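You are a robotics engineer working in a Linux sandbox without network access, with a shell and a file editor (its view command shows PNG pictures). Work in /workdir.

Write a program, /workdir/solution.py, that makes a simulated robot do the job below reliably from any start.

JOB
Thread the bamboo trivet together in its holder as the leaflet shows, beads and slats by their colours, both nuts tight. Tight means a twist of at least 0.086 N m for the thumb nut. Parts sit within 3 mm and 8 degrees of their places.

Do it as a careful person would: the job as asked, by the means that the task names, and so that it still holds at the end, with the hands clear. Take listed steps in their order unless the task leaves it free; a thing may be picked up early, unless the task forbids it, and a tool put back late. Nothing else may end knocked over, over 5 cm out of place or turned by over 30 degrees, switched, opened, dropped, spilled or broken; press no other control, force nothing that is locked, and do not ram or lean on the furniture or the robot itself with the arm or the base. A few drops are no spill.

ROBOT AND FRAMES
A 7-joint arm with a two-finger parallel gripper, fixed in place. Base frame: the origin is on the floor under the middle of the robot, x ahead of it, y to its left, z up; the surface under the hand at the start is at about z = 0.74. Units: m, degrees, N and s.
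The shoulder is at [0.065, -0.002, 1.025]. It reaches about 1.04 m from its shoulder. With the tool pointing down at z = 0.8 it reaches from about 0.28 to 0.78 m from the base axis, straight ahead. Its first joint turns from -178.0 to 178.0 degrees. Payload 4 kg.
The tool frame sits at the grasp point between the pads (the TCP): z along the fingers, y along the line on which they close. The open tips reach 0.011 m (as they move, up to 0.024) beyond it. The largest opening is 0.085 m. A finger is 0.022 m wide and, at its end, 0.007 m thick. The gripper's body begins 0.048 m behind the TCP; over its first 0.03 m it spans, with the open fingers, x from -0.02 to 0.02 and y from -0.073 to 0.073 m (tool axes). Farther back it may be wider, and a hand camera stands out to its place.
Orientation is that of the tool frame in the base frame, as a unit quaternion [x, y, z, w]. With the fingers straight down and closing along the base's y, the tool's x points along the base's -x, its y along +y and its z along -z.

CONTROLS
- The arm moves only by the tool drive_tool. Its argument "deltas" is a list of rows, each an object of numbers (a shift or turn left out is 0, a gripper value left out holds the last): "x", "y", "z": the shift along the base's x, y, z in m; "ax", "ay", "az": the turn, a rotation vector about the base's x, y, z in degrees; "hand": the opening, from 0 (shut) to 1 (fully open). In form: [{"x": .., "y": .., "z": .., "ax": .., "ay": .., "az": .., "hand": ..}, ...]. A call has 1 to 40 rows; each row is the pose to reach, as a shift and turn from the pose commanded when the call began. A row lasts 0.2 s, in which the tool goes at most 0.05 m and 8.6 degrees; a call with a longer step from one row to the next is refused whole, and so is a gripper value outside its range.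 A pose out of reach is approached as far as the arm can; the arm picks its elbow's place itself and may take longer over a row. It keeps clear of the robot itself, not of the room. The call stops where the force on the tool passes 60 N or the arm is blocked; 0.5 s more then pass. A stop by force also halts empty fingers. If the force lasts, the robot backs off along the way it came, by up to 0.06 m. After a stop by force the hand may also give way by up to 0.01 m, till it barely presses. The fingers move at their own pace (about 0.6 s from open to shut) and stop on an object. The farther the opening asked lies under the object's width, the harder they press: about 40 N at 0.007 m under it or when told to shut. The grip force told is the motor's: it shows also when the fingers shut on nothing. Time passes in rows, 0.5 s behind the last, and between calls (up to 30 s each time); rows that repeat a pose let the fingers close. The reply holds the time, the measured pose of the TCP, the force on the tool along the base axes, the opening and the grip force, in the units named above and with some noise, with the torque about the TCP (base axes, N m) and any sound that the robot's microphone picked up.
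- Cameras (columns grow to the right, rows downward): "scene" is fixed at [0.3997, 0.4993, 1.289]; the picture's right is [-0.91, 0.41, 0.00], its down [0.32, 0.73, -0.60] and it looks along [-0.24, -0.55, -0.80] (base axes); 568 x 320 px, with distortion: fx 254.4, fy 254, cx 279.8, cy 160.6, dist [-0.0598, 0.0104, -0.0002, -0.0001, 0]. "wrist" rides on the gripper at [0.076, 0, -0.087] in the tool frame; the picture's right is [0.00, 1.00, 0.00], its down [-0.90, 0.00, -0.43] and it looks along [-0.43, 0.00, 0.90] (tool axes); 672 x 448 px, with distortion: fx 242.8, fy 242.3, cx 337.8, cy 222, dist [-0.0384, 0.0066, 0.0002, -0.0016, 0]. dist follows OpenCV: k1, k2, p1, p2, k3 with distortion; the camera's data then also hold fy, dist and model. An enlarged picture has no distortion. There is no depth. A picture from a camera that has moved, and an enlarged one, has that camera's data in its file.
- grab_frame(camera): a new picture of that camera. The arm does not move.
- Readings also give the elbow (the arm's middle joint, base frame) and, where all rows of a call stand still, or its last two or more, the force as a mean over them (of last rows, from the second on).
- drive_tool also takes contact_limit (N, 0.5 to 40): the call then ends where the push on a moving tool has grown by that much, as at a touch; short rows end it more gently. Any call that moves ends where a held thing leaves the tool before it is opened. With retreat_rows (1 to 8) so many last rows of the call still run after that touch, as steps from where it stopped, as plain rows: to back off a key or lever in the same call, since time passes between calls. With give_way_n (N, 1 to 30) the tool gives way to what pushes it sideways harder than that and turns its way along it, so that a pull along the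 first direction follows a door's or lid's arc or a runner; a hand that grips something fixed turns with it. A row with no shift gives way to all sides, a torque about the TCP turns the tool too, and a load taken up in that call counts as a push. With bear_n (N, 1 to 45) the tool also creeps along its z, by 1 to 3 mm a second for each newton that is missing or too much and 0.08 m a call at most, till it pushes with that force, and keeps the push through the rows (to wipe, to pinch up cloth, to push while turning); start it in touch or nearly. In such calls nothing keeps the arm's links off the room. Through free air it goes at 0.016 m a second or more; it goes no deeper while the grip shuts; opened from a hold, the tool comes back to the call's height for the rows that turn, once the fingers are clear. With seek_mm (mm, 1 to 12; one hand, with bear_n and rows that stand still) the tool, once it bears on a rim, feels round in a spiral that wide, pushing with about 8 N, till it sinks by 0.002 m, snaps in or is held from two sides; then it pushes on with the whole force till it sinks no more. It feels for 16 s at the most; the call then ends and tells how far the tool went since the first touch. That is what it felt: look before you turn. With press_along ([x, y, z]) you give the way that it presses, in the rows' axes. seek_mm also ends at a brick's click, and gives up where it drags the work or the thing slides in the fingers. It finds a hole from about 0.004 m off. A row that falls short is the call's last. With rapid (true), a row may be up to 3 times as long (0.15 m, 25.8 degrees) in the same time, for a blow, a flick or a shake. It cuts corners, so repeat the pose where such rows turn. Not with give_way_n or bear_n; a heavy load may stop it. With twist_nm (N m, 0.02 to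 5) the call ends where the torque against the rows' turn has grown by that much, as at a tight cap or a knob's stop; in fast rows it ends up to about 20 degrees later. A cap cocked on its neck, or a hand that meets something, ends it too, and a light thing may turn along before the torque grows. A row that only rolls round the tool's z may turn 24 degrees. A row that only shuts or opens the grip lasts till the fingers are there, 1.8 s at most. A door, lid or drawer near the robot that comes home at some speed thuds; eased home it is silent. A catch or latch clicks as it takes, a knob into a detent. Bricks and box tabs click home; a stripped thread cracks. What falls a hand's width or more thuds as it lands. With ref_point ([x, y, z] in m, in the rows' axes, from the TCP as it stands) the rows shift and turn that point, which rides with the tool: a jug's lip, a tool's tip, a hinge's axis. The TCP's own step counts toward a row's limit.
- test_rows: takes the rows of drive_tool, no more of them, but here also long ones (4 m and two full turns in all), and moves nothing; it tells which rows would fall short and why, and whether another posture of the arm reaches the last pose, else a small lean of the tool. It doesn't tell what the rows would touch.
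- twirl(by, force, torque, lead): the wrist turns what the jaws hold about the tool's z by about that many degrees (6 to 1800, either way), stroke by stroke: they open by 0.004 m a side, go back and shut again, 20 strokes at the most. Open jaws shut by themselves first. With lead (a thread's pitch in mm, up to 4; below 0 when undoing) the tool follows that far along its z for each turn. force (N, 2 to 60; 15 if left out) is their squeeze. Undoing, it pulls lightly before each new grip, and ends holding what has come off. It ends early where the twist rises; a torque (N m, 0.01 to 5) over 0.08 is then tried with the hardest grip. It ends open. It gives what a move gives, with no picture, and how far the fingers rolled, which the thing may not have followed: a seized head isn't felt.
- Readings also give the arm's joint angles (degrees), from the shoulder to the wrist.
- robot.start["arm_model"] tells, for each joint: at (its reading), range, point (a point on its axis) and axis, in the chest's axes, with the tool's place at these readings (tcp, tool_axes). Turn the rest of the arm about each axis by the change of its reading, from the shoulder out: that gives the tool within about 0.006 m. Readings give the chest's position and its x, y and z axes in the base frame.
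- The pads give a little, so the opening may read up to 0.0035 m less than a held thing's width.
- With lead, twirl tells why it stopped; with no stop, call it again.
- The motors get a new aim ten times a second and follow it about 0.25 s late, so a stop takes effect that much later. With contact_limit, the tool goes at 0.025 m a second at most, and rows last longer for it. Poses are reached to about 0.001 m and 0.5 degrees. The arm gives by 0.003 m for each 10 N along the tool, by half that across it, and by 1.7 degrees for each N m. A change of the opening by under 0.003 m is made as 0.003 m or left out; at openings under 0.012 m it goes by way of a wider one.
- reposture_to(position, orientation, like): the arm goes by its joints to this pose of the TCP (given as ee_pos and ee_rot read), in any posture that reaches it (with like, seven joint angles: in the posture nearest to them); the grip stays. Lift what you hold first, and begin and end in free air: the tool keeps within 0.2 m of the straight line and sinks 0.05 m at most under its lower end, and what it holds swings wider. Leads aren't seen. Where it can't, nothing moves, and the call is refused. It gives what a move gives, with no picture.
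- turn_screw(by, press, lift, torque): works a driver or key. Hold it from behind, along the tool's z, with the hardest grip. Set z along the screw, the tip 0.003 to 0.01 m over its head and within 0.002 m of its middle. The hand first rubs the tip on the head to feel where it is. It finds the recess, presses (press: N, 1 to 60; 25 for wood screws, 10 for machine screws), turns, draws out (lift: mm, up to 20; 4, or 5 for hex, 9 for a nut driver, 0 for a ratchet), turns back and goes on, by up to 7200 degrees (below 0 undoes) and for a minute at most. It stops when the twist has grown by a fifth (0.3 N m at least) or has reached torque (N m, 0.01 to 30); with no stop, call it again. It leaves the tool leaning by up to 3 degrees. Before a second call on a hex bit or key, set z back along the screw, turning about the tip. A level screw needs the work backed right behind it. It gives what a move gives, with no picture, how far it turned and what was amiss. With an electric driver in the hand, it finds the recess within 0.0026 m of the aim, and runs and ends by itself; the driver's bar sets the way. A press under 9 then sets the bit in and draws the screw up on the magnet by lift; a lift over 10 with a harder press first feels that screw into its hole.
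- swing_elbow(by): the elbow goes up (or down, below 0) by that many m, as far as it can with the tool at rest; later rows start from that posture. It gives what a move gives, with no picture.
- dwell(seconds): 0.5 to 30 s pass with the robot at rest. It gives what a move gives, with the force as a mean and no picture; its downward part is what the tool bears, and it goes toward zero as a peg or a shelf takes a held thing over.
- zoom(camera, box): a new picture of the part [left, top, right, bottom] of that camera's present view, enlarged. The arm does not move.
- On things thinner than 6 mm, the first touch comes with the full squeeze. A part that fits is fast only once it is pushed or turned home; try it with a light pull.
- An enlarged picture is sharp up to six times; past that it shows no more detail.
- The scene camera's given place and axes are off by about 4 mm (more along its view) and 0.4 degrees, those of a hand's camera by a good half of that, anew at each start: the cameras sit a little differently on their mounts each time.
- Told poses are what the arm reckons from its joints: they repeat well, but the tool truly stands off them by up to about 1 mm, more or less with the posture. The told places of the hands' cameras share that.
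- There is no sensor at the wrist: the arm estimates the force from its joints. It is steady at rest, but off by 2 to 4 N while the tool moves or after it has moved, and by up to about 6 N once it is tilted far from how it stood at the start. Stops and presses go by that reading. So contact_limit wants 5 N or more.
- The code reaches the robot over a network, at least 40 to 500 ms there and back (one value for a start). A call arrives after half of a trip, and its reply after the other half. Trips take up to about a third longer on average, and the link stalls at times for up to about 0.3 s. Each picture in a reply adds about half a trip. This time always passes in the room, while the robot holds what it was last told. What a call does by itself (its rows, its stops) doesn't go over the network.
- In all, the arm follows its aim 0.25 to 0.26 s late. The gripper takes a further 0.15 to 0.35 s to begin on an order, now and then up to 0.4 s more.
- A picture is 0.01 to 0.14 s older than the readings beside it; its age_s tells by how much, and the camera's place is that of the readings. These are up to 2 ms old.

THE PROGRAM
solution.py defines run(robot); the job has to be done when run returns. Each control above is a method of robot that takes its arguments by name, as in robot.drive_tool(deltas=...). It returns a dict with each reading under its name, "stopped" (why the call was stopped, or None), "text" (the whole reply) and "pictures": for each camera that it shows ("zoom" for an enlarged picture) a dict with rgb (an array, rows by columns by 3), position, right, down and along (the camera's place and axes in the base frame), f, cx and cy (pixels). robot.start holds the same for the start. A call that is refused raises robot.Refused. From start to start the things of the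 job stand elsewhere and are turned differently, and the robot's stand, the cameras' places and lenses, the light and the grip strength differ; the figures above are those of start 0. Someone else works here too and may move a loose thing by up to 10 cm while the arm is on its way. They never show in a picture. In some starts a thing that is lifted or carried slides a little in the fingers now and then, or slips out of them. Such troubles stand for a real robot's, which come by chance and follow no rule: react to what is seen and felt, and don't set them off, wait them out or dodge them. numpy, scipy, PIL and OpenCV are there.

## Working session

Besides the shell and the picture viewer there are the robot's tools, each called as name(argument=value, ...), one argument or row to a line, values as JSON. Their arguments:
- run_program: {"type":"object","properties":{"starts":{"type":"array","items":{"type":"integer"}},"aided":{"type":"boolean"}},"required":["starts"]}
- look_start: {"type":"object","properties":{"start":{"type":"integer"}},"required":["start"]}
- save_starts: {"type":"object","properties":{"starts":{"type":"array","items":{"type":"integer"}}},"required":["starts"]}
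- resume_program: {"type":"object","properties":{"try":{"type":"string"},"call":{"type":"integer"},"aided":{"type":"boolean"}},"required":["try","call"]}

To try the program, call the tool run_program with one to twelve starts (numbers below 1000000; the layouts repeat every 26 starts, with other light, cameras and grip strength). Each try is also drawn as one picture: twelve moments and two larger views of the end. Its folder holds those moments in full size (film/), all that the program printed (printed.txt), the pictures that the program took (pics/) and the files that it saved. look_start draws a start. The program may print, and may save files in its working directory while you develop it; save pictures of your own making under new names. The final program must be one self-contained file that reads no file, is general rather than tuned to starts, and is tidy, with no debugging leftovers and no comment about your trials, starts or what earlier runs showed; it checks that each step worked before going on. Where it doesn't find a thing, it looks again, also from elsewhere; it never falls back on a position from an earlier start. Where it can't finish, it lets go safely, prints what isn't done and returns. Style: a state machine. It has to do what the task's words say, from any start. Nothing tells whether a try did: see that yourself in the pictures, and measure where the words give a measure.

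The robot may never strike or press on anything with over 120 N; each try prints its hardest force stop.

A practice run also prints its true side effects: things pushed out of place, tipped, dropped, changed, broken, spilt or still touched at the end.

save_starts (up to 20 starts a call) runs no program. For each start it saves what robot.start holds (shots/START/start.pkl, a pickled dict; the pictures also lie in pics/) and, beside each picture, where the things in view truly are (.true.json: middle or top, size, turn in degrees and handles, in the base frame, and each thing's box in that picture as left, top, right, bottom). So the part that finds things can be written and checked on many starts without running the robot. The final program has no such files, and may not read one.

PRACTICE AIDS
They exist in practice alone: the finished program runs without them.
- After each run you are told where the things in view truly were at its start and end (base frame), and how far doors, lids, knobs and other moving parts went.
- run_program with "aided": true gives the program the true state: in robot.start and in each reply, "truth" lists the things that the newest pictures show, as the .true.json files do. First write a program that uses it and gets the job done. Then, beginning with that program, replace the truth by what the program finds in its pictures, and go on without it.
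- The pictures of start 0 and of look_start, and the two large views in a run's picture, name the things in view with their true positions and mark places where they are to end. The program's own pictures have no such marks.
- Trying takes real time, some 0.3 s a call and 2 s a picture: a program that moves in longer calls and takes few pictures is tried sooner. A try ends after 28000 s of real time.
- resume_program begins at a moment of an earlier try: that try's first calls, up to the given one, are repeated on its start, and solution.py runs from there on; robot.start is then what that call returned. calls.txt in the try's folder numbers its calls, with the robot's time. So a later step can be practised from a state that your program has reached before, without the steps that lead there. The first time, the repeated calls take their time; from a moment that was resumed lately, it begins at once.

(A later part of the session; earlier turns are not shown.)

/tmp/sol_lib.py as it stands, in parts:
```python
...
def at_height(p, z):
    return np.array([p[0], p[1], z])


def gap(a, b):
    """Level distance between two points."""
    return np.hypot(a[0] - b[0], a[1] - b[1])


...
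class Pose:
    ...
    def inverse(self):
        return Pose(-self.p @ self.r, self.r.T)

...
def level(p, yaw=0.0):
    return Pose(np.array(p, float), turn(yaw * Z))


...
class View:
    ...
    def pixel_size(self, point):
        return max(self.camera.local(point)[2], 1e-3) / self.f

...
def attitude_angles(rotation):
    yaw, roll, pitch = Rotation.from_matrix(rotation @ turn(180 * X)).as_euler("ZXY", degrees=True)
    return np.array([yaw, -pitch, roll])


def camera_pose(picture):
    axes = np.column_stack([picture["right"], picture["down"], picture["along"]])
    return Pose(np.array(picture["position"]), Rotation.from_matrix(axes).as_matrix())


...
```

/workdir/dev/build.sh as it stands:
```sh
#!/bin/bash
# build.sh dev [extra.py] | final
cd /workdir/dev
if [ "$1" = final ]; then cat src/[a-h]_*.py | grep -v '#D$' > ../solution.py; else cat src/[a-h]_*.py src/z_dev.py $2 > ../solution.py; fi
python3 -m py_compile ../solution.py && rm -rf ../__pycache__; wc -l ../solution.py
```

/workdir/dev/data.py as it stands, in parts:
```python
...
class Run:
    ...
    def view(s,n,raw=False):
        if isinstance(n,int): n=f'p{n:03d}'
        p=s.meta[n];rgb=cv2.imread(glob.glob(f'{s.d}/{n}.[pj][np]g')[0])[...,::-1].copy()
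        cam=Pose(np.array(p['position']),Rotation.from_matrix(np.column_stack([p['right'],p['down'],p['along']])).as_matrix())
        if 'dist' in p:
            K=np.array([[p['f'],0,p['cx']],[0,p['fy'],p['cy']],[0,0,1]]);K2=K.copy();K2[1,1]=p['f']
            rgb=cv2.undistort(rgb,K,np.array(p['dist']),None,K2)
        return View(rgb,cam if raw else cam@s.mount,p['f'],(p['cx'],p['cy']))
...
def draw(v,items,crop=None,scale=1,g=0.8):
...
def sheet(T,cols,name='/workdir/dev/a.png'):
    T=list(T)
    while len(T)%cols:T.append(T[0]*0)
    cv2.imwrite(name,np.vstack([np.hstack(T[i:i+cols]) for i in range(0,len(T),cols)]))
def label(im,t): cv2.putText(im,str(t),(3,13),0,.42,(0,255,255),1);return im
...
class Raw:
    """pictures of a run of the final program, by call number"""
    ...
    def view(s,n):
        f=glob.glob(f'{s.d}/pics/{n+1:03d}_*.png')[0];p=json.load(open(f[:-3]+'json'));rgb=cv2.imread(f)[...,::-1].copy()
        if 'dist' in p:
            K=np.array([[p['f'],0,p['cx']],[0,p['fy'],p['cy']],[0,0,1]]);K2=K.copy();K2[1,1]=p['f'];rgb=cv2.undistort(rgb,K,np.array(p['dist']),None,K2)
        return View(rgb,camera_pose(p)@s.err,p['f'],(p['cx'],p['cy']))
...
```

run_program(
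  starts=[5211,5201,5208,5218],
  aided=true,
)

```text
start 5211: the program ran to its end; ended at 1196 s after 451 calls; force stops 0; side effects: none; picture: runs/042_start5211/film.png
truly, at the start (base frame, m): cream bead middle [0.711, 0.219, 0.747], turned 159.0 degrees; cream bead middle [0.685, -0.049, 0.747], turned 126.0 degrees; dark slat middle [0.595, -0.51, 0.75], turned -90.0 degrees; black bead middle [0.641, 0.189, 0.746], turned -178.0 degrees; black bead middle [0.765, -0.099, 0.747], turned 104.0 degrees; pale slat middle [0.408, -0.414, 0.75], turned -24.0 degrees; cream bead middle [0.68, 0.17, 0.755], turned 116.0 degrees; cream bead middle [0.704, 0.083, 0.755], turned -168.0 degrees; dark slat middle [0.642, -0.545, 0.75], turned 83.0 degrees; black bead middle [0.582, 0.115, 0.755], turned -39.0 degrees; black bead middle [0.578, 0.077, 0.755], turned -45.0 degrees; pale slat middle [0.785, -0.507, 0.75], turned -61.0 degrees; thumb nut middle [0.562, 0.031, 0.746], turned -178.0 degrees; thumb nut middle [0.406, -0.077, 0.746], turned -172.0 degrees; bead board middle [0.644, 0.119, 0.747], turned -91.0 degrees; trivet frame middle [0.59, -0.275, 0.827], turned -90.0 degrees
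truly, at the end (base frame, m): cream bead middle [0.59, -0.329, 0.841], turned 142.0 degrees; cream bead middle [0.59, -0.22, 0.841], turned 132.0 degrees; dark slat middle [0.59, -0.275, 0.858], turned -90.0 degrees; black bead middle [0.59, -0.22, 0.875], turned 81.0 degrees; black bead middle [0.59, -0.329, 0.807], turned 112.0 degrees; pale slat middle [0.59, -0.274, 0.824], turned -90.0 degrees; cream bead middle [0.589, -0.22, 0.773], turned -173.0 degrees; dark slat middle [0.59, -0.275, 0.79], turned 90.0 degrees; black bead middle [0.589, -0.22, 0.807], turned -54.0 degrees; black bead middle [0.59, -0.329, 0.875], turned -57.0 degrees; pale slat middle [0.59, -0.275, 0.892], turned -90.0 degrees; thumb nut middle [0.59, -0.22, 0.908], turned 136.0 degrees; thumb nut middle [0.59, -0.33, 0.908], turned 162.0 degrees; trivet frame middle [0.59, -0.275, 0.827], turned -90.0 degrees
The trivet is threaded and both nuts are tight.

start 5201: the program ran to its end; ended at 1175 s after 393 calls; force stops 0; side effects: none; picture: runs/042_start5201/film.png
truly, at the start (base frame, m): cream bead middle [0.68, 0.305, 0.747], turned -29.0 degrees; dark slat middle [0.586, -0.464, 0.75], turned -80.0 degrees; black bead middle [0.71, 0.26, 0.747], turned 62.0 degrees; pale slat middle [0.418, -0.453, 0.75], turned 151.0 degrees; cream bead middle [0.712, 0.167, 0.755], turned 64.0 degrees; dark slat middle [0.647, -0.389, 0.75], turned -98.0 degrees; black bead middle [0.66, 0.234, 0.747], turned -78.0 degrees; black bead middle [0.595, 0.13, 0.755], turned 0.0 degrees; pale slat middle [0.697, -0.568, 0.75], turned -107.0 degrees; thumb nut middle [0.405, 0.095, 0.746], turned -123.0 degrees; thumb nut middle [0.598, 0.041, 0.746], turned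 137.0 degrees
truly, at the end (base frame, m): cream bead middle [0.59, -0.28, 0.841], turned -61.0 degrees; cream bead middle [0.59, -0.171, 0.841], turned -69.0 degrees; dark slat middle [0.591, -0.225, 0.858], turned -90.0 degrees; black bead middle [0.59, -0.28, 0.807], turned 38.0 degrees; black bead middle [0.59, -0.17, 0.875], turned -18.0 degrees; pale slat middle [0.59, -0.225, 0.824], turned 90.0 degrees; cream bead middle [0.59, -0.171, 0.773], turned 52.0 degrees; cream bead middle [0.59, -0.28, 0.773], turned 91.0 degrees; dark slat middle [0.59, -0.225, 0.79], turned -90.0 degrees; black bead middle [0.59, -0.17, 0.807], turned -114.0 degrees; black bead middle [0.591, -0.28, 0.875], turned -22.0 degrees; pale slat middle [0.59, -0.226, 0.892], turned -90.0 degrees; thumb nut middle [0.59, -0.28, 0.908], turned -175.0 degrees; thumb nut middle [0.59, -0.17, 0.908], turned 86.0 degrees; trivet frame middle [0.59, -0.225, 0.827], turned -90.0 degrees
The trivet is threaded and both nuts are tight.

start 5208: the program ran to its end; ended at 1272 s after 468 calls; force stops 0; side effects: none; picture: runs/042_start5208/film.png
truly, at the start (base frame, m): cream bead middle [0.648, 0.299, 0.747], turned 104.0 degrees; cream bead middle [0.855, 0.029, 0.747], turned 178.0 degrees; dark slat middle [0.436, -0.34, 0.75], turned -72.0 degrees; black bead middle [0.696, 0.237, 0.747], turned -8.0 degrees; black bead middle [0.574, 0.019, 0.747], turned 56.0 degrees; pale slat middle [0.508, -0.532, 0.75], turned 49.0 degrees; cream bead middle [0.603, 0.275, 0.747], turned -58.0 degrees; dark slat middle [0.643, -0.278, 0.75], turned -106.0 degrees; black bead middle [0.648, 0.235, 0.747], turned 53.0 degrees; black bead middle [0.545, 0.13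, 0.755], turned 0.0 degrees; pale slat middle [0.784, -0.431, 0.75], turned 35.0 degrees; thumb nut middle [0.45, 0.07, 0.746], turned 113.0 degrees; thumb nut middle [0.504, 0.084, 0.747], turned -177.0 degrees; bead board middle [0.59, 0.155, 0.747], turned -90.0 degrees
truly, at the end (base frame, m): cream bead middle [0.54, -0.279, 0.773], turned 56.0 degrees; cream bead middle [0.54, -0.169, 0.773], turned 175.0 degrees; dark slat middle [0.54, -0.225, 0.858], turned -90.0 degrees; black bead middle [0.54, -0.17, 0.807], turned -23.0 degrees; black bead middle [0.541, -0.279, 0.807], turned 57.0 degrees; pale slat middle [0.541, -0.225, 0.824], turned 90.0 degrees; cream bead middle [0.54, -0.279, 0.841], turned -90.0 degrees; cream bead middle [0.54, -0.17, 0.841], turned -50.0 degrees; dark slat middle [0.541, -0.225, 0.79], turned -90.0 degrees; black bead middle [0.54, -0.17, 0.875], turned 13.0 degrees; black bead middle [0.54, -0.279, 0.875], turned -21.0 degrees; pale slat middle [0.54, -0.225, 0.892], turned -90.0 degrees; thumb nut middle [0.54, -0.28, 0.908], turned 87.0 degrees; thumb nut middle [0.54, -0.17, 0.908], turned 93.0 degrees; trivet frame middle [0.54, -0.225, 0.827], turned -90.0 degrees
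take: the fingers did not close to the cream bead's width
The trivet is threaded and both nuts are tight.

start 5218: the program ran to its end; ended at 1458 s after 587 calls; force stops 0; side effects: none; picture: runs/042_start5218/film.png
truly, at the start (base frame, m): cream bead middle [0.719, 0.207, 0.747], turned -31.0 degrees; dark slat middle [0.671, -0.342, 0.75], turned -108.0 degrees; black bead middle [0.52, 0.184, 0.755], turned 29.0 degrees; black bead middle [0.534, 0.124, 0.755], turned 103.0 degrees; pale slat middle [0.426, -0.415, 0.75], turned -88.0 degrees; cream bead middle [0.593, 0.15, 0.755], turned 0.0 degrees; cream bead middle [0.572, 0.108, 0.755], turned -118.0 degrees; dark slat middle [0.544, -0.428, 0.75], turned 62.0 degrees; black bead middle [0.496, 0.214, 0.755], turned -19.0 degrees; black bead middle [0.474, 0.045, 0.747], turned -60.0 degrees; pale slat middle [0.78, -0.454, 0.75], turned 178.0 degrees; thumb nut middle [0.454, 0.229, 0.754], turned -19.0 degrees; thumb nut middle [0.453, -0.061, 0.746], turned 71.0 degrees; bead board middle [0.531, 0.176, 0.747], turned -109.0 degrees
truly, at the end (base frame, m): cream bead middle [0.54, -0.279, 0.841], turned -52.0 degrees; cream bead middle [0.54, -0.17, 0.841], turned -82.0 degrees; dark slat middle [0.54, -0.225, 0.858], turned -90.0 degrees; black bead middle [0.541, -0.17, 0.807], turned 10.0 degrees; black bead middle [0.541, -0.17, 0.875], turned 67.0 degrees; pale slat middle [0.54, -0.224, 0.824], turned -91.0 degrees; cream bead middle [0.54, -0.17, 0.773], turned -24.0 degrees; cream bead middle [0.54, -0.28, 0.773], turned -128.0 degrees; dark slat middle [0.541, -0.225, 0.79], turned 90.0 degrees; black bead middle [0.54, -0.28, 0.875], turned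 -46.0 degrees; black bead middle [0.54, -0.279, 0.807], turned -23.0 degrees; pale slat middle [0.541, -0.225, 0.892], turned 90.0 degrees; thumb nut middle [0.54, -0.28, 0.908], turned -85.0 degrees; thumb nut middle [0.54, -0.17, 0.908], turned 44.0 degrees; trivet frame middle [0.54, -0.225, 0.827], turned -90.0 degrees
approach: no dark slat shows where one was seen
align: stopped in row 12: the held thing left the tool; the commanded pose is now the measured one
check: the cream bead is not on the rods
approach: no pale slat shows where one was seen
The trivet is threaded and both nuts are tight.
```

```bash
cd /workdir/dev; ./build.sh final; grep -h "twirl" ../runs/042_start5218/log.txt | sed -e 's/.*fingers/fingers/' | cut -c1-140; grep -B9 -A3 MISHAP ../runs/042_start5208/log.txt | sed -e 's/ q \[[^]]*\]//' | cut -c1-260; grep -c "dbg\|#D" ../solution.py; awk 'length>116' ../solution.py; python3 -m pyflakes ../solution.py 2>&1 | head -3; rm -rf src_043; cp -r src src_043; cp ../solution.py final_043.py
```

```text
1626 ../solution.py
fingers rolled: 960.0 strokes: 6
fingers rolled: 900.0 strokes: 6
fingers rolled: 144.0 strokes: 3 stopped: the twist at the wrist rose to the torque asked for
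fingers rolled: 59.0 strokes: 2 stopped: the twist at the wrist rose to the torque asked for
fingers rolled: 160.0 strokes: 6 stopped: the twist at the wrist rose to the torque asked for
fingers rolled: 23.0 strokes: 2 stopped: the twist at the wrist rose to the torque asked for
fingers rolled: 960.0 strokes: 6
fingers rolled: 900.0 strokes: 6
fingers rolled: 144.0 strokes: 3 stopped: the twist at the wrist rose to the torque asked for
fingers rolled: 22.0 strokes: 2 stopped: the twist at the wrist rose to the torque asked for
  #26 56.5 drive 23 [596.3, 271.6, 994.0] [26.7, 37.0, -0.0] F [2.6, -0.1, 2.0] w 0.0308 0
  #27 58.4 drive 6 [595.6, 270.7, 807.6] [26.7, 37.0, 0.1] F [1.4, 1.8, 0.0] w 0.0308 0
  #28 zoom ('cream bead', [0.603, 0.275, 0.747], -58.0, 0)
close <cream bead [603.6, 275.3, 747.0] t0 h0 s0.85>
STATE TAKE [('cream bead', -1)]
  #29 61.5 drive 2 [596.7, 272.0, 790.1] [26.7, 37.0, -0.0] F [1.9, 0.6, 0.9] w 0.0308 0
  #30 63.4 drive 6 [596.2, 271.9, 768.4] [26.7, 37.0, -0.0] F [3.4, 0.7, -0.4] w 0.0308 0.1
  #31 65.6 drive 3 [596.2, 271.9, 768.4] [26.7, 37.0, -0.0] F [3.5, 0.7, -0.3] w 0 18.8
  #32 67.3 drive 3 [596.2, 271.9, 768.4] [26.7, 37.0, -0.0] F [3.4, 0.7, -0.4] w 0.0308 0
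MISHAP the fingers did not close to the cream bead's width
STATE RECOVER [('cream bead', -1)]
  #33 69.1 dwell 0 [596.2, 271.9, 768.4] [26.7, 37.0, -0.0] F [3.5, 0.8, -0.3] w 0.0308 0.2
  #34 71.1 drive 6 [596.8, 271.3, 808.4] [26.7, 37.0, 0.1] F [3.0, 1.4, -1.0] w 0.0308 0.1
0
python3.13: No module named pyflakes
```

```bash
cd /workdir; cmp solution.py dev/final_043.py && echo final build in place
```

```text
final build in place
```

run_program(
  starts=[7802,7804,7805,7807,7809,7810,7813,7815,7816,7819,7821,7823],
)

```text
start 7802: the program ran to its end; ended at 1312 s after 508 calls; force stops 0; side effects: none; picture: runs/043_start7802/film.png
truly, at the start (base frame, m): cream bead middle [0.684, 0.051, 0.755], turned 118.0 degrees; cream bead middle [0.679, -0.184, 0.747], turned -22.0 degrees; dark slat middle [0.521, -0.504, 0.75], turned 104.0 degrees; black bead middle [0.628, 0.147, 0.747], turned -93.0 degrees; black bead middle [0.586, 0.017, 0.755], turned 16.0 degrees; pale slat middle [0.434, -0.487, 0.75], turned -97.0 degrees; cream bead middle [0.635, 0.08, 0.755], turned 0.0 degrees; cream bead middle [0.756, -0.104, 0.747], turned -32.0 degrees; dark slat middle [0.618, -0.574, 0.75], turned -88.0 degrees; black bead middle [0.523, 0.09, 0.755], turned 33.0 degrees; black bead middle [0.542, 0.006, 0.755], turned 54.0 degrees; pale slat middle [0.745, -0.39, 0.75], turned 97.0 degrees; thumb nut middle [0.385, -0.004, 0.746], turned 41.0 degrees; thumb nut middle [0.56, -0.094, 0.746], turned -98.0 degrees; bead board middle [0.59, 0.055, 0.747], turned -90.0 degrees
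truly, at the end (base frame, m): cream bead middle [0.541, -0.269, 0.773], turned 109.0 degrees; cream bead middle [0.54, -0.379, 0.841], turned -7.0 degrees; dark slat middle [0.541, -0.324, 0.79], turned 90.0 degrees; black bead middle [0.541, -0.27, 0.875], turned 28.0 degrees; black bead middle [0.541, -0.379, 0.807], turned 21.0 degrees; pale slat middle [0.541, -0.324, 0.824], turned -90.0 degrees; cream bead middle [0.541, -0.379, 0.773], turned -23.0 degrees; cream bead middle [0.54, -0.27, 0.841], turned -23.0 degrees; dark slat middle [0.54, -0.324, 0.858], turned -90.0 degrees; black bead middle [0.54, -0.379, 0.875], turned 29.0 degrees; black bead middle [0.541, -0.269, 0.807], turned 44.0 degrees; pale slat middle [0.541, -0.325, 0.892], turned 90.0 degrees; thumb nut middle [0.54, -0.38, 0.908], turned 30.0 degrees; thumb nut middle [0.54, -0.27, 0.908], turned -94.0 degrees; trivet frame middle [0.54, -0.325, 0.827], turned -90.0 degrees
take: stopped in row 4: the held thing left the tool; the commanded pose is now the measured one
The trivet is threaded and both nuts are tight.

start 7804: the program ran to its end; ended at 1651 s after 614 calls; force stops 0; side effects: none; picture: runs/043_start7804/film.png
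truly, at the start (base frame, m): cream bead middle [0.68, 0.18, 0.755], turned 0.0 degrees; cream bead middle [0.648, -0.039, 0.747], turned 22.0 degrees; dark slat middle [0.567, -0.461, 0.75], turned -103.0 degrees; black bead middle [0.59, 0.18, 0.755], turned 0.0 degrees; black bead middle [0.443, -0.008, 0.747], turned 84.0 degrees; pale slat middle [0.372, -0.325, 0.75], turned -84.0 degrees; cream bead middle [0.635, 0.18, 0.755], turned 0.0 degrees; cream bead middle [0.507, -0.068, 0.747], turned 18.0 degrees; dark slat middle [0.635, -0.387, 0.75], turned -77.0 degrees; black bead middle [0.545, 0.18, 0.755], turned 0.0 degrees; black bead middle [0.545, 0.13, 0.755], turned 0.0 degrees; pale slat middle [0.776, -0.432, 0.75], turned -2.0 degrees; thumb nut middle [0.581, 0.243, 0.746], turned 148.0 degrees; thumb nut middle [0.421, 0.134, 0.746], turned 172.0 degrees; bead board middle [0.59, 0.155, 0.747], turned -90.0 degrees
truly, at the end (base frame, m): cream bead middle [0.54, -0.279, 0.773], turned -23.0 degrees; cream bead middle [0.54, -0.279, 0.841], turned 22.0 degrees; dark slat middle [0.54, -0.224, 0.79], turned -90.0 degrees; black bead middle [0.54, -0.279, 0.875], turned -22.0 degrees; black bead middle [0.54, -0.279, 0.807], turned 134.0 degrees; pale slat middle [0.54, -0.225, 0.824], turned -90.0 degrees; cream bead middle [0.54, -0.17, 0.773], turned -25.0 degrees; cream bead middle [0.54, -0.17, 0.841], turned 48.0 degrees; dark slat middle [0.54, -0.224, 0.858], turned -90.0 degrees; black bead middle [0.54, -0.17, 0.875], turned -22.0 degrees; black bead middle [0.54, -0.169, 0.807], turned -20.0 degrees; pale slat middle [0.54, -0.225, 0.892], turned -90.0 degrees; thumb nut middle [0.54, -0.28, 0.908], turned 101.0 degrees; thumb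 nut middle [0.54, -0.17, 0.908], turned 123.0 degrees; trivet frame middle [0.54, -0.225, 0.827], turned -90.0 degrees
take: stopped in row 4: the held thing left the tool; the commanded pose is now the measured one
align: stopped in row 6: the held thing left the tool; the commanded pose is now the measured one
check: the pale slat is not on the rods
park: stopped in row 4: the held thing left the tool; the commanded pose is now the measured one
take: stopped in row 4: the held thing left the tool; the commanded pose is now the measured one
The trivet is threaded and both nuts are tight.

start 7805: the program ran to its end; ended at 1184 s after 410 calls; force stops 0; side effects: none; picture: runs/043_start7805/film.png
truly, at the start (base frame, m): cream bead middle [0.737, 0.17, 0.755], turned -6.0 degrees; dark slat middle [0.594, -0.424, 0.75], turned 171.0 degrees; black bead middle [0.606, 0.291, 0.747], turned 130.0 degrees; black bead middle [0.646, 0.173, 0.755], turned 9.0 degrees; pale slat middle [0.372, -0.399, 0.75], turned -92.0 degrees; cream bead middle [0.599, 0.341, 0.747], turned 61.0 degrees; cream bead middle [0.685, 0.18, 0.755], turned 0.0 degrees; dark slat middle [0.732, -0.205, 0.75], turned 78.0 degrees; black bead middle [0.595, 0.23, 0.755], turned 0.0 degrees; black bead middle [0.502, 0.056, 0.747], turned 99.0 degrees; pale slat middle [0.754, -0.383, 0.75], turned 93.0 degrees; thumb nut middle [0.415, 0.129, 0.746], turned 79.0 degrees; thumb nut middle [0.461, 0.083, 0.746], turned -102.0 degrees; bead board middle [0.64, 0.205, 0.747], turned -90.0 degrees
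truly, at the end (base frame, m): cream bead middle [0.59, -0.229, 0.841], turned 5.0 degrees; dark slat middle [0.59, -0.175, 0.79], turned 91.0 degrees; black bead middle [0.591, -0.23, 0.807], turned 107.0 degrees; black bead middle [0.59, -0.12, 0.875], turned 22.0 degrees; pale slat middle [0.59, -0.175, 0.824], turned -90.0 degrees; cream bead middle [0.59, -0.12, 0.841], turned 25.0 degrees; cream bead middle [0.59, -0.12, 0.773], turned -16.0 degrees; dark slat middle [0.59, -0.175, 0.858], turned 90.0 degrees; black bead middle [0.59, -0.23, 0.875], turned -23.0 degrees; black bead middle [0.59, -0.12, 0.807], turned 118.0 degrees; pale slat middle [0.59, -0.175, 0.892], turned 90.0 degrees; thumb nut middle [0.59, -0.23, 0.908], turned 43.0 degrees; thumb nut middle [0.59, -0.12, 0.908], turned -134.0 degrees; trivet frame middle [0.59, -0.175, 0.827], turned -90.0 degrees
The trivet is threaded and both nuts are tight.

start 7807: the program ran to its end; ended at 1105 s after 417 calls; force stops 0; side effects: none; picture: runs/043_start7807/film.png
truly, at the start (base frame, m): cream bead middle [0.752, 0.256, 0.747], turned 174.0 degrees; dark slat middle [0.566, -0.33, 0.75], turned 97.0 degrees; black bead middle [0.649, 0.247, 0.747], turned 51.0 degrees; black bead middle [0.69, 0.13, 0.755], turned 0.0 degrees; pale slat middle [0.491, -0.35, 0.75], turned 111.0 degrees; cream bead middle [0.732, 0.205, 0.755], turned -9.0 degrees; dark slat middle [0.658, -0.402, 0.75], turned 59.0 degrees; black bead middle [0.645, 0.18, 0.755], turned 0.0 degrees; pale slat middle [0.851, -0.214, 0.75], turned -126.0 degrees; thumb nut middle [0.497, 0.19, 0.746], turned 165.0 degrees; thumb nut middle [0.51, 0.095, 0.746], turned 25.0 degrees
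truly, at the end (base frame, m): cream bead middle [0.64, -0.28, 0.773], turned 161.0 degrees; cream bead middle [0.64, -0.17, 0.773], turned -85.0 degrees; dark slat middle [0.64, -0.225, 0.79], turned 90.0 degrees; black bead middle [0.641, -0.28, 0.807], turned 23.0 degrees; black bead middle [0.64, -0.17, 0.875], turned -16.0 degrees; pale slat middle [0.64, -0.225, 0.824], turned 90.0 degrees; cream bead middle [0.64, -0.28, 0.841], turned -4.0 degrees; cream bead middle [0.64, -0.17, 0.841], turned 137.0 degrees; dark slat middle [0.64, -0.225, 0.858], turned 90.0 degrees; black bead middle [0.64, -0.17, 0.807], turned -20.0 degrees; black bead middle [0.64, -0.279, 0.875], turned 45.0 degrees; pale slat middle [0.64, -0.225, 0.892], turned 90.0 degrees; thumb nut middle [0.64, -0.17, 0.908], turned 122.0 degrees; thumb nut middle [0.64, -0.28, 0.908], turned -2.0 degrees; trivet frame middle [0.64, -0.225, 0.827], turned -90.0 degrees
The trivet is threaded and both nuts are tight.

start 7809: the program ran to its end; ended at 1064 s after 391 calls; force stops 0; side effects: none; picture: runs/043_start7809/film.png
truly, at the start (base frame, m): cream bead middle [0.715, 0.125, 0.747], turned -68.0 degrees; dark slat middle [0.549, -0.409, 0.75], turned -82.0 degrees; black bead middle [0.59, 0.23, 0.755], turned 0.0 degrees; pale slat middle [0.453, -0.397, 0.75], turned -89.0 degrees; cream bead middle [0.635, 0.23, 0.755], turned 0.0 degrees; dark slat middle [0.605, -0.387, 0.75], turned 85.0 degrees; black bead middle [0.48, 0.276, 0.747], turned 144.0 degrees; black bead middle [0.424, 0.008, 0.747], turned -152.0 degrees; pale slat middle [0.629, -0.184, 0.75], turned 116.0 degrees; thumb nut middle [0.5, 0.23, 0.754], turned 0.0 degrees;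 thumb nut middle [0.374, 0.117, 0.746], turned 18.0 degrees
truly, at the end (base frame, m): cream bead middle [0.54, -0.229, 0.841], turned -77.0 degrees; cream bead middle [0.54, -0.12, 0.773], turned 32.0 degrees; dark slat middle [0.54, -0.174, 0.79], turned -90.0 degrees; black bead middle [0.54, -0.12, 0.875], turned -23.0 degrees; black bead middle [0.54, -0.229, 0.807], turned 47.0 degrees; pale slat middle [0.54, -0.174, 0.824], turned -90.0 degrees; cream bead middle [0.54, -0.229, 0.773], turned -23.0 degrees; cream bead middle [0.54, -0.12, 0.841], turned 147.0 degrees; dark slat middle [0.54, -0.174, 0.858], turned 90.0 degrees; black bead middle [0.54, -0.12, 0.807], turned 70.0 degrees; black bead middle [0.54, -0.229, 0.875], turned -130.0 degrees; pale slat middle [0.54, -0.175, 0.892], turned 90.0 degrees; thumb nut middle [0.54, -0.12, 0.908], turned -39.0 degrees; thumb nut middle [0.54, -0.23, 0.908], turned -21.0 degrees; trivet frame middle [0.54, -0.175, 0.827], turned -90.0 degrees
The trivet is threaded and both nuts are tight.

start 7810: the program ran to its end; ended at 1212 s after 447 calls; force stops 0; side effects: none; picture: runs/043_start7810/film.png
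truly, at the start (base frame, m): cream bead middle [0.657, 0.283, 0.747], turned -117.0 degrees; cream bead middle [0.662, 0.117, 0.747], turned 61.0 degrees; dark slat middle [0.627, -0.313, 0.75], turned -76.0 degrees; black bead middle [0.59, 0.23, 0.755], turned 0.0 degrees; black bead middle [0.49, -0.005, 0.747], turned 44.0 degrees; pale slat middle [0.432, -0.359, 0.75], turned -127.0 degrees; cream bead middle [0.635, 0.23, 0.755], turned 0.0 degrees; cream bead middle [0.617, 0.022, 0.747], turned -159.0 degrees; dark slat middle [0.674, -0.486, 0.75], turned -164.0 degrees; black bead middle [0.446, 0.174, 0.747], turned 176.0 degrees; black bead middle [0.541, 0.077, 0.747], turned -65.0 degrees; pale slat middle [0.804, -0.314, 0.75], turned -153.0 degrees; thumb nut middle [0.445, 0.289, 0.746], turned -169.0 degrees; thumb nut middle [0.43, 0.089, 0.746], turned -56.0 degrees; trivet frame middle [0.54, -0.175, 0.827], turned -90.0 degrees
truly, at the end (base frame, m): cream bead middle [0.54, -0.12, 0.841], turned -171.0 degrees; cream bead middle [0.54, -0.231, 0.773], turned 56.0 degrees; dark slat middle [0.54, -0.176, 0.79], turned -90.0 degrees; black bead middle [0.54, -0.23, 0.875], turned -21.0 degrees; black bead middle [0.54, -0.121, 0.807], turned 65.0 degrees; pale slat middle [0.54, -0.175, 0.824], turned -90.0 degrees; cream bead middle [0.54, -0.121, 0.773], turned -22.0 degrees; cream bead middle [0.54, -0.23, 0.841], turned -160.0 degrees; dark slat middle [0.54, -0.175, 0.858], turned 90.0 degrees; black bead middle [0.54, -0.121, 0.875], turned -168.0 degrees; black bead middle [0.54, -0.23, 0.807], turned -69.0 degrees; pale slat middle [0.54, -0.176, 0.892], turned 90.0 degrees; thumb nut middle [0.54, -0.12, 0.908], turned 140.0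 degrees; thumb nut middle [0.54, -0.23, 0.908], turned -87.0 degrees; trivet frame middle [0.54, -0.175, 0.827], turned -90.0 degrees
The trivet is threaded and both nuts are tight.

start 7813: the program ran to its end; ended at 1055 s after 413 calls; force stops 0; side effects: none; picture: runs/043_start7813/film.png
truly, at the start (base frame, m): cream bead middle [0.696, 0.179, 0.755], turned 95.0 degrees; cream bead middle [0.676, 0.127, 0.755], turned 41.0 degrees; dark slat middle [0.557, -0.383, 0.75], turned -73.0 degrees; black bead middle [0.639, 0.213, 0.755], turned 163.0 degrees; black bead middle [0.593, 0.173, 0.755], turned -24.0 degrees; pale slat middle [0.47, -0.345, 0.75], turned -91.0 degrees; cream bead middle [0.694, 0.396, 0.747], turned 126.0 degrees; cream bead middle [0.633, 0.128, 0.755], turned -27.0 degrees; dark slat middle [0.622, -0.34, 0.75], turned 89.0 degrees; black bead middle [0.537, 0.263, 0.755], turned -168.0 degrees; black bead middle [0.536, 0.179, 0.755], turned -115.0 degrees; pale slat middle [0.751, -0.276, 0.75], turned 54.0 degrees; thumb nut middle [0.339, 0.216, 0.746], turned -53.0 degrees; thumb nut middle [0.496, 0.303, 0.746], turned 51.0 degrees; bead board middle [0.604, 0.171, 0.747], turned -117.0 degrees; trivet frame middle [0.54, -0.125, 0.827], turned -90.0 degrees
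truly, at the end (base frame, m): cream bead middle [0.54, -0.18, 0.841], turned 55.0 degrees; cream bead middle [0.54, -0.18, 0.773], turned 25.0 degrees; dark slat middle [0.54, -0.125, 0.79], turned -90.0 degrees; black bead middle [0.54, -0.071, 0.875], turned 145.0 degrees; black bead middle [0.54, -0.071, 0.807], turned -54.0 degrees; pale slat middle [0.54, -0.125, 0.824], turned -90.0 degrees; cream bead middle [0.54, -0.07, 0.841], turned 95.0 degrees; cream bead middle [0.54, -0.071, 0.773], turned -37.0 degrees; dark slat middle [0.54, -0.126, 0.858], turned 90.0 degrees; black bead middle [0.54, -0.18, 0.807], turned 158.0 degrees; black bead middle [0.54, -0.18, 0.875], turned -135.0 degrees; pale slat middle [0.54, -0.126, 0.892], turned -90.0 degrees; thumb nut middle [0.54, -0.07, 0.908], turned -113.0 degrees; thumb nut middle [0.54, -0.18, 0.908], turned 0.0 degrees; trivet frame middle [0.54, -0.125, 0.827], turned -90.0 degrees
take: the fingers did not close to the cream bead's width
The trivet is threaded and both nuts are tight.

start 7815: the program ran to its end; ended at 1283 s after 465 calls; force stops 0; side effects: none; picture: runs/043_start7815/film.png
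truly, at the start (base frame, m): cream bead middle [0.647, 0.183, 0.755], turned -17.0 degrees; cream bead middle [0.74, 0.116, 0.747], turned -29.0 degrees; dark slat middle [0.556, -0.402, 0.75], turned -104.0 degrees; black bead middle [0.561, 0.209, 0.755], turned -17.0 degrees; black bead middle [0.523, 0.05, 0.747], turned -48.0 degrees; pale slat middle [0.382, -0.448, 0.75], turned 116.0 degrees; cream bead middle [0.604, 0.196, 0.755], turned -17.0 degrees; cream bead middle [0.572, -0.067, 0.747], turned 155.0 degrees; dark slat middle [0.608, -0.479, 0.75], turned -89.0 degrees; black bead middle [0.516, 0.238, 0.755], turned 106.0 degrees; black bead middle [0.49, 0.167, 0.755], turned -108.0 degrees; pale slat middle [0.709, -0.386, 0.75], turned 32.0 degrees; thumb nut middle [0.457, 0.254, 0.754], turned 89.0 degrees; thumb nut middle [0.463, 0.205, 0.754], turned 83.0 degrees; bead board middle [0.554, 0.185, 0.747], turned -107.0 degrees
truly, at the end (base frame, m): cream bead middle [0.54, -0.28, 0.773], turned -30.0 degrees; cream bead middle [0.54, -0.28, 0.841], turned -39.0 degrees; dark slat middle [0.54, -0.225, 0.79], turned -90.0 degrees; black bead middle [0.54, -0.28, 0.875], turned -42.0 degrees; black bead middle [0.54, -0.28, 0.807], turned -29.0 degrees; pale slat middle [0.54, -0.225, 0.824], turned 90.0 degrees; cream bead middle [0.539, -0.17, 0.841], turned 158.0 degrees; dark slat middle [0.54, -0.225, 0.858], turned -90.0 degrees; black bead middle [0.54, -0.17, 0.807], turned 68.0 degrees; black bead middle [0.54, -0.171, 0.875], turned -112.0 degrees; pale slat middle [0.54, -0.226, 0.892], turned 90.0 degrees; thumb nut middle [0.54, -0.17, 0.908], turned 81.0 degrees; thumb nut middle [0.54, -0.28, 0.908], turned 25.0 degrees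; trivet frame middle [0.54, -0.225, 0.827], turned -90.0 degrees
The trivet is threaded and both nuts are tight.

start 7816: the program ran to its end; ended at 1109 s after 389 calls; force stops 0; side effects: none; picture: runs/043_start7816/film.png
truly, at the start (base frame, m): cream bead middle [0.92, 0.151, 0.747], turned -153.0 degrees; cream bead middle [0.718, 0.201, 0.755], turned 155.0 degrees; dark slat middle [0.59, -0.363, 0.75], turned -87.0 degrees; black bead middle [0.64, 0.28, 0.755], turned 0.0 degrees; black bead middle [0.544, 0.146, 0.747], turned 103.0 degrees; pale slat middle [0.494, -0.101, 0.75], turned 110.0 degrees; cream bead middle [0.685, 0.28, 0.755], turned 0.0 degrees; cream bead middle [0.788, 0.048, 0.747], turned 159.0 degrees; dark slat middle [0.515, -0.347, 0.75], turned -62.0 degrees; black bead middle [0.595, 0.28, 0.755], turned 0.0 degrees; black bead middle [0.565, 0.037, 0.747], turned -74.0 degrees; pale slat middle [0.678, -0.439, 0.75], turned 118.0 degrees; thumb nut middle [0.494, 0.295, 0.746], turned 28.0 degrees; thumb nut middle [0.55, 0.23, 0.754], turned 0.0 degrees; trivet frame middle [0.59, -0.125, 0.827], turned -90.0 degrees; bead board middle [0.64, 0.255, 0.747], turned -90.0 degrees
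truly, at the end (base frame, m): cream bead middle [0.59, -0.07, 0.773], turned 159.0 degrees; dark slat middle [0.59, -0.125, 0.858], turned -90.0 degrees; black bead middle [0.59, -0.07, 0.807], turned -23.0 degrees; black bead middle [0.59, -0.07, 0.875], turned 85.0 degrees; pale slat middle [0.59, -0.125, 0.824], turned 90.0 degrees; cream bead middle [0.591, -0.179, 0.841], turned -23.0 degrees; cream bead middle [0.59, -0.07, 0.841], turned 157.0 degrees; dark slat middle [0.59, -0.125, 0.79], turned -89.0 degrees; black bead middle [0.591, -0.18, 0.875], turned -23.0 degrees; black bead middle [0.59, -0.179, 0.807], turned -75.0 degrees; pale slat middle [0.591, -0.125, 0.892], turned 90.0 degrees; thumb nut middle [0.59, -0.07, 0.908], turned -51.0 degrees; thumb nut middle [0.59, -0.18, 0.908], turned -66.0 degrees; trivet frame middle [0.59, -0.125, 0.827], turned -90.0 degrees
The trivet is threaded and both nuts are tight.

start 7819: the program ran to its end; ended at 1089 s after 428 calls; force stops 0; side effects: none; picture: runs/043_start7819/film.png
truly, at the start (base frame, m): cream bead middle [0.647, 0.21, 0.747], turned -23.0 degrees; cream bead middle [0.753, -0.002, 0.747], turned 11.0 degrees; dark slat middle [0.604, -0.502, 0.75], turned 64.0 degrees; black bead middle [0.71, 0.188, 0.747], turned 13.0 degrees; black bead middle [0.686, -0.051, 0.747], turned -49.0 degrees; pale slat middle [0.311, -0.356, 0.75], turned -135.0 degrees; cream bead middle [0.608, 0.135, 0.755], turned 110.0 degrees; cream bead middle [0.576, -0.037, 0.747], turned -17.0 degrees; dark slat middle [0.667, -0.265, 0.75], turned 32.0 degrees; black bead middle [0.44, 0.205, 0.747], turned -138.0 degrees; black bead middle [0.617, -0.059, 0.747],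 turned -27.0 degrees; pale slat middle [0.786, -0.416, 0.75], turned -61.0 degrees; thumb nut middle [0.434, 0.07, 0.746], turned 162.0 degrees; thumb nut middle [0.48, 0.059, 0.754], turned -10.0 degrees; short divider middle [0.509, 0.565, 0.764], turned -90.0 degrees; short divider middle [0.545, 0.565, 0.764], turned -90.0 degrees
truly, at the end (base frame, m): cream bead middle [0.541, -0.33, 0.841], turned 14.0 degrees; dark slat middle [0.54, -0.275, 0.858], turned 90.0 degrees; black bead middle [0.541, -0.33, 0.875], turned -6.0 degrees; black bead middle [0.54, -0.22, 0.807], turned -44.0 degrees; pale slat middle [0.54, -0.274, 0.824], turned -90.0 degrees; cream bead middle [0.54, -0.33, 0.773], turned 96.0 degrees; cream bead middle [0.54, -0.22, 0.841], turned -14.0 degrees; dark slat middle [0.54, -0.274, 0.79], turned -90.0 degrees; black bead middle [0.54, -0.22, 0.875], turned -124.0 degrees; black bead middle [0.541, -0.329, 0.807], turned -22.0 degrees; pale slat middle [0.541, -0.275, 0.892], turned -90.0 degrees; thumb nut middle [0.54, -0.33, 0.908], turned 110.0 degrees; thumb nut middle [0.54, -0.22, 0.908], turned -57.0 degrees; trivet frame middle [0.54, -0.275, 0.827], turned -90.0 degrees
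The trivet is threaded and both nuts are tight.

start 7821: the program ran to its end; ended at 1318 s after 546 calls; force stops 0; side effects: none; picture: runs/043_start7821/film.png
truly, at the start (base frame, m): cream bead middle [0.7, 0.167, 0.747], turned 40.0 degrees; cream bead middle [0.673, 0.08, 0.755], turned 119.0 degrees; dark slat middle [0.575, -0.482, 0.75], turned -89.0 degrees; black bead middle [0.553, 0.117, 0.755], turned -72.0 degrees; black bead middle [0.578, 0.062, 0.755], turned -139.0 degrees; pale slat middle [0.464, -0.353, 0.75], turned 82.0 degrees; cream bead middle [0.595, 0.166, 0.747], turned -70.0 degrees; cream bead middle [0.624, 0.072, 0.755], turned -97.0 degrees; dark slat middle [0.702, -0.328, 0.75], turned -104.0 degrees; black bead middle [0.411, 0.187, 0.747], turned -56.0 degrees; black bead middle [0.443, -0.045, 0.747], turned 165.0 degrees; pale slat middle [0.772, -0.408, 0.75], turned -75.0 degrees; thumb nut middle [0.591, 0.207, 0.746], turned 76.0 degrees; thumb nut middle [0.333, 0.056, 0.746], turned 133.0 degrees; bead board middle [0.572, 0.075, 0.747], turned -94.0 degrees; leaflet middle [0.833, 0.139, 0.873], turned -93.0 degrees
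truly, at the end (base frame, m): cream bead middle [0.539, -0.22, 0.841], turned 158.0 degrees; dark slat middle [0.54, -0.274, 0.79], turned -90.0 degrees; black bead middle [0.54, -0.22, 0.875], turned -84.0 degrees; black bead middle [0.54, -0.33, 0.875], turned -146.0 degrees; pale slat middle [0.54, -0.275, 0.824], turned 90.0 degrees; cream bead middle [0.54, -0.329, 0.841], turned -70.0 degrees; dark slat middle [0.54, -0.275, 0.858], turned -90.0 degrees; black bead middle [0.54, -0.219, 0.807], turned -29.0 degrees; black bead middle [0.54, -0.329, 0.807], turned -111.0 degrees; pale slat middle [0.54, -0.275, 0.892], turned -90.0 degrees; thumb nut middle [0.54, -0.22, 0.908], turned 33.0 degrees; thumb nut middle [0.54, -0.33, 0.908], turned 106.0 degrees; trivet frame middle [0.54, -0.275, 0.827], turned -90.0 degrees
align: stopped in row 4: the held thing left the tool; the commanded pose is now the measured one
check: the cream bead is not on the rods
The trivet is threaded and both nuts are tight.

start 7823: the program ran to its end; ended at 1390 s after 604 calls; force stops 0; side effects: none; picture: runs/043_start7823/film.png
truly, at the start (base frame, m): cream bead middle [0.759, 0.301, 0.747], turned 76.0 degrees; cream bead middle [0.746, 0.111, 0.747], turned -157.0 degrees; dark slat middle [0.598, -0.384, 0.75], turned -90.0 degrees; black bead middle [0.612, 0.309, 0.747], turned -2.0 degrees; black bead middle [0.645, 0.212, 0.755], turned -59.0 degrees; pale slat middle [0.384, -0.339, 0.75], turned -51.0 degrees; cream bead middle [0.719, 0.302, 0.747], turned 17.0 degrees; cream bead middle [0.723, 0.169, 0.755], turned -82.0 degrees; dark slat middle [0.678, -0.369, 0.75], turned -126.0 degrees; black bead middle [0.525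, 0.292, 0.747], turned -149.0 degrees; black bead middle [0.638, 0.049, 0.747], turned -129.0 degrees; pale slat middle [0.805, -0.137, 0.75], turned 174.0 degrees; thumb nut middle [0.526, 0.254, 0.754], turned 166.0 degrees; thumb nut middle [0.537, 0.217, 0.754], turned -95.0 degrees; trivet frame middle [0.59, -0.175, 0.827], turned -90.0 degrees
truly, at the end (base frame, m): cream bead middle [0.59, -0.121, 0.773], turned 59.0 degrees; cream bead middle [0.59, -0.23, 0.841], turned -163.0 degrees; dark slat middle [0.59, -0.175, 0.79], turned -90.0 degrees; black bead middle [0.59, -0.121, 0.807], turned -26.0 degrees; black bead middle [0.59, -0.121, 0.875], turned -101.0 degrees; pale slat middle [0.59, -0.175, 0.824], turned -90.0 degrees; cream bead middle [0.59, -0.121, 0.841], turned -10.0 degrees; cream bead middle [0.59, -0.23, 0.773], turned -68.0 degrees; dark slat middle [0.59, -0.175, 0.858], turned 90.0 degrees; black bead middle [0.59, -0.23, 0.875], turned 154.0 degrees; black bead middle [0.59, -0.23, 0.807], turned -133.0 degrees; pale slat middle [0.59, -0.176, 0.892], turned 90.0 degrees; thumb nut middle [0.59, -0.12, 0.908], turned 122.0 degrees; thumb nut middle [0.59, -0.23, 0.908], turned 173.0 degrees; trivet frame middle [0.59, -0.175, 0.827], turned -90.0 degrees
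align: stopped in row 4: the held thing left the tool; the commanded pose is now the measured one
check: the pale slat is not on the rods
park: the arm fell short of its goal
park: the arm fell short of its goal
align: stopped in row 7: the held thing left the tool; the commanded pose is now the measured one
check: the dark slat is not on the rods
The trivet is threaded and both nuts are tight.
```

```bash
cd /workdir/runs; for d in 043_*; do echo -n "$d: "; awk '{if($4=="twirl") printf "%d ", $2-p; p=$2}' $d/calls.txt; echo; done; cd ../dev; cat > t43.py <<'E'
"""the last side view of the whole stack in each try"""
from data import *
T=[]
for d in sorted(glob.glob(f'/workdir/runs/{sys.argv[1]}*')):
    r=Raw(d);best=None
    K=[t for t in pickle.load(open('known.pkl','rb'))[r.n%26] if 'frame' in t['name']][0];p=at_height(K['centre'],.85)
    for n in r.zooms[::-1]:
        j=json.load(open(f'{d}/pics/{n+1:03d}_zoom.json'));c=camera_pose(j)
        if abs(gap(c.p,p)-.16)<.006 and min(abs(c.p[2]-.892-u) for u in (.2,.26,.32))<.004: best=n;break
    v=r.view(best);im=draw(v,[(lambda e:np.zeros((0,2,3)),level(p))],crop=(360,260),scale=0.00062/v.pixel_size(p)*v.pixel_size(p)**2/0.00062**2)
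    T.append(label(im,r.n))
sheet(T,4)
E
python3 t43.py 043
```

```text
043_start7802: 71 70 25 15 15 20 71 70 25 13 
043_start7804: 72 71 25 11 72 71 25 11 
043_start7805: 71 70 26 11 71 70 25 11 
043_start7807: 70 70 26 11 71 70 25 11 
043_start7809: 59 71 38 11 72 71 25 11 
043_start7810: 71 70 25 11 59 70 38 11 
043_start7813: 71 70 25 11 71 70 25 11 
043_start7815: 71 71 25 11 72 71 25 11 
043_start7816: 73 70 26 11 71 70 34 11 
043_start7819: 71 71 25 11 72 70 26 11 
043_start7821: 72 70 25 11 71 70 25 11 
043_start7823: 71 70 26 11 71 70 25 12 
```

View /workdir/dev/a.png

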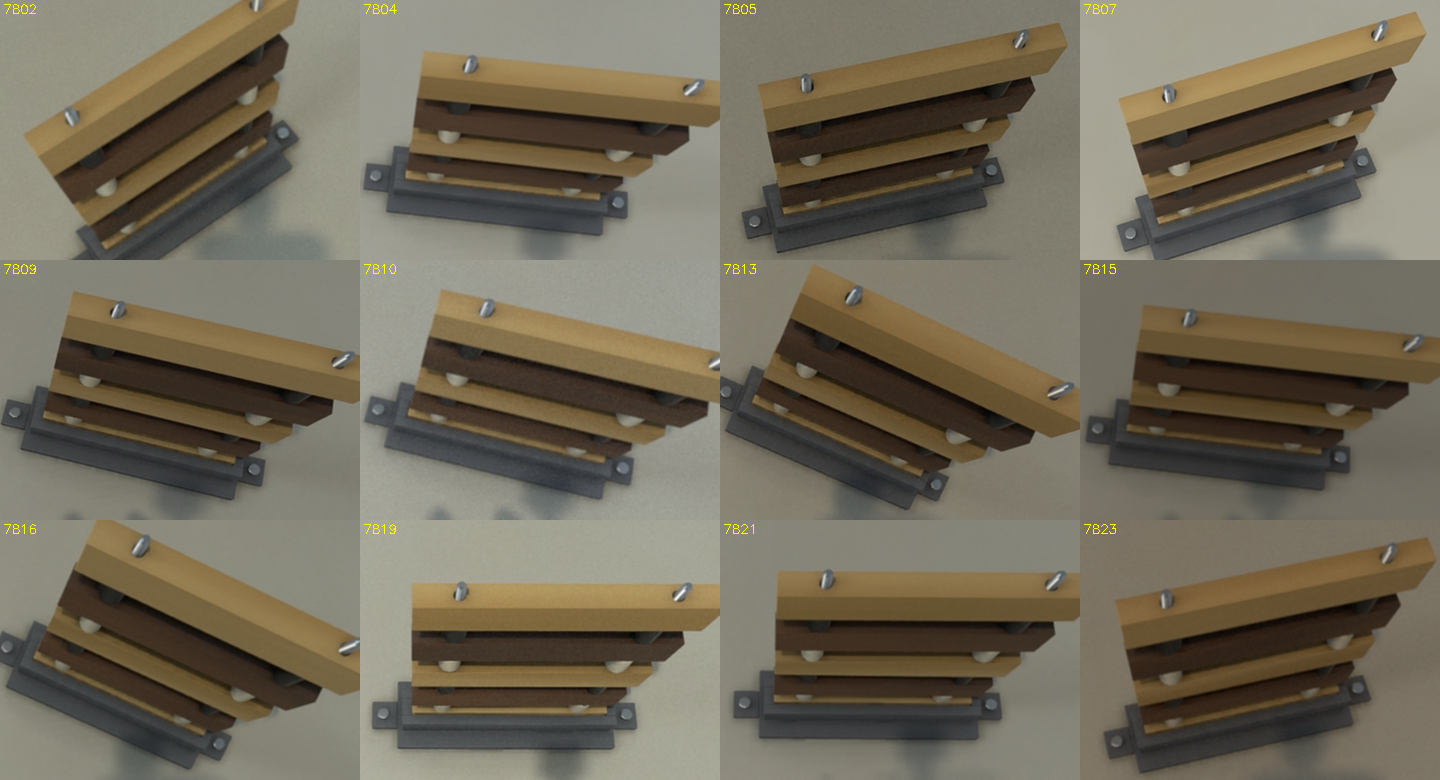

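save_starts(
  starts=[7823],
)

```text
shots/7823: start.pkl, pics/000_scene.true.json, pics/000_wrist.true.json
```

```bash
cd /workdir/dev; grep -n "dwell" ../runs/043_start7823/calls.txt | tr '\n' ';'; echo; python3 - <<'E'
from data import *
r=Raw('043_start7823');print(r.wides)
sv=set()
for w in r.wides: sv|=set([z for z in r.zooms if z>w][:16])
for n in [z for z in r.zooms if z not in sv and r.wides[1]<z][:8]:
    j=json.load(open(f'{r.d}/pics/{n+1:03d}_zoom.json'));t=camera_pose(j)@r.arm.mount.inverse()
    print(n,t.p.round(3).tolist(),attitude_angles(t.r).round(0))
E
awk '/dwell/{c++} c>=1 && c<=3' ../runs/043_start7823/calls.txt | sed -n 38,100p | awk '{printf "%s:%s:%s ", $1,$2,substr($4,1,3)}'
```

```text
185:185 336.4 s dwell;211:211 373.0 s dwell;263:263 461.4 s dwell;265:265 464.3 s dwell;358:358 642.2 s dwell;379:379 670.0 s dwell;
[5, 38, 243, 426]
64 [0.684, 0.215, 0.816] [-11.  37.   0.]
78 [0.584, -0.23, 0.995] [-0. 37.  0.]
80 [0.566, -0.23, 0.949] [-0. 37.  0.]
90 [0.422, -0.176, 0.864] [39. 20.  0.]
95 [0.754, 0.298, 0.809] [24. 37. -0.]
102 [0.584, -0.12, 0.994] [-0. 37.  0.]
104 [0.564, -0.12, 0.95] [-0. 37.  0.]
120 [0.416, -0.057, 0.865] [24. 20.  0.]
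222:388.4:zoo 223:388.6:zoo 224:388.8:zoo 225:389.0:zoo 226:393.2:dri 227:393.3:zoo 228:393.5:zoo 229:393.7:zoo 230:393.9:zoo 231:396.1:dri 232:396.2:zoo 233:396.4:zoo 234:396.6:zoo 235:396.8:zoo 236:410.8:dri 237:412.8:dri 238:412.9:zoo 239:414.1:dri 240:415.9:dri 241:417.6:dri 242:419.0:dri 243:420.5:dri 244:424.8:dri 245:425.8:dri 246:428.9:dri 247:430.6:dri 248:432.0:dri 249:433.6:dri 250:434.9:dri 251:437.9:rep 252:442.7:dri 253:444.7:dri 254:444.8:zoo 255:446.0:dri 256:447.8:dri 257:449.6:dri 258:451.1:dri 259:452.1:dri 260:456.8:dri 261:458.6:dri 262:459.7:dri 263:461.4:dwe 264:462.6:dri 
```

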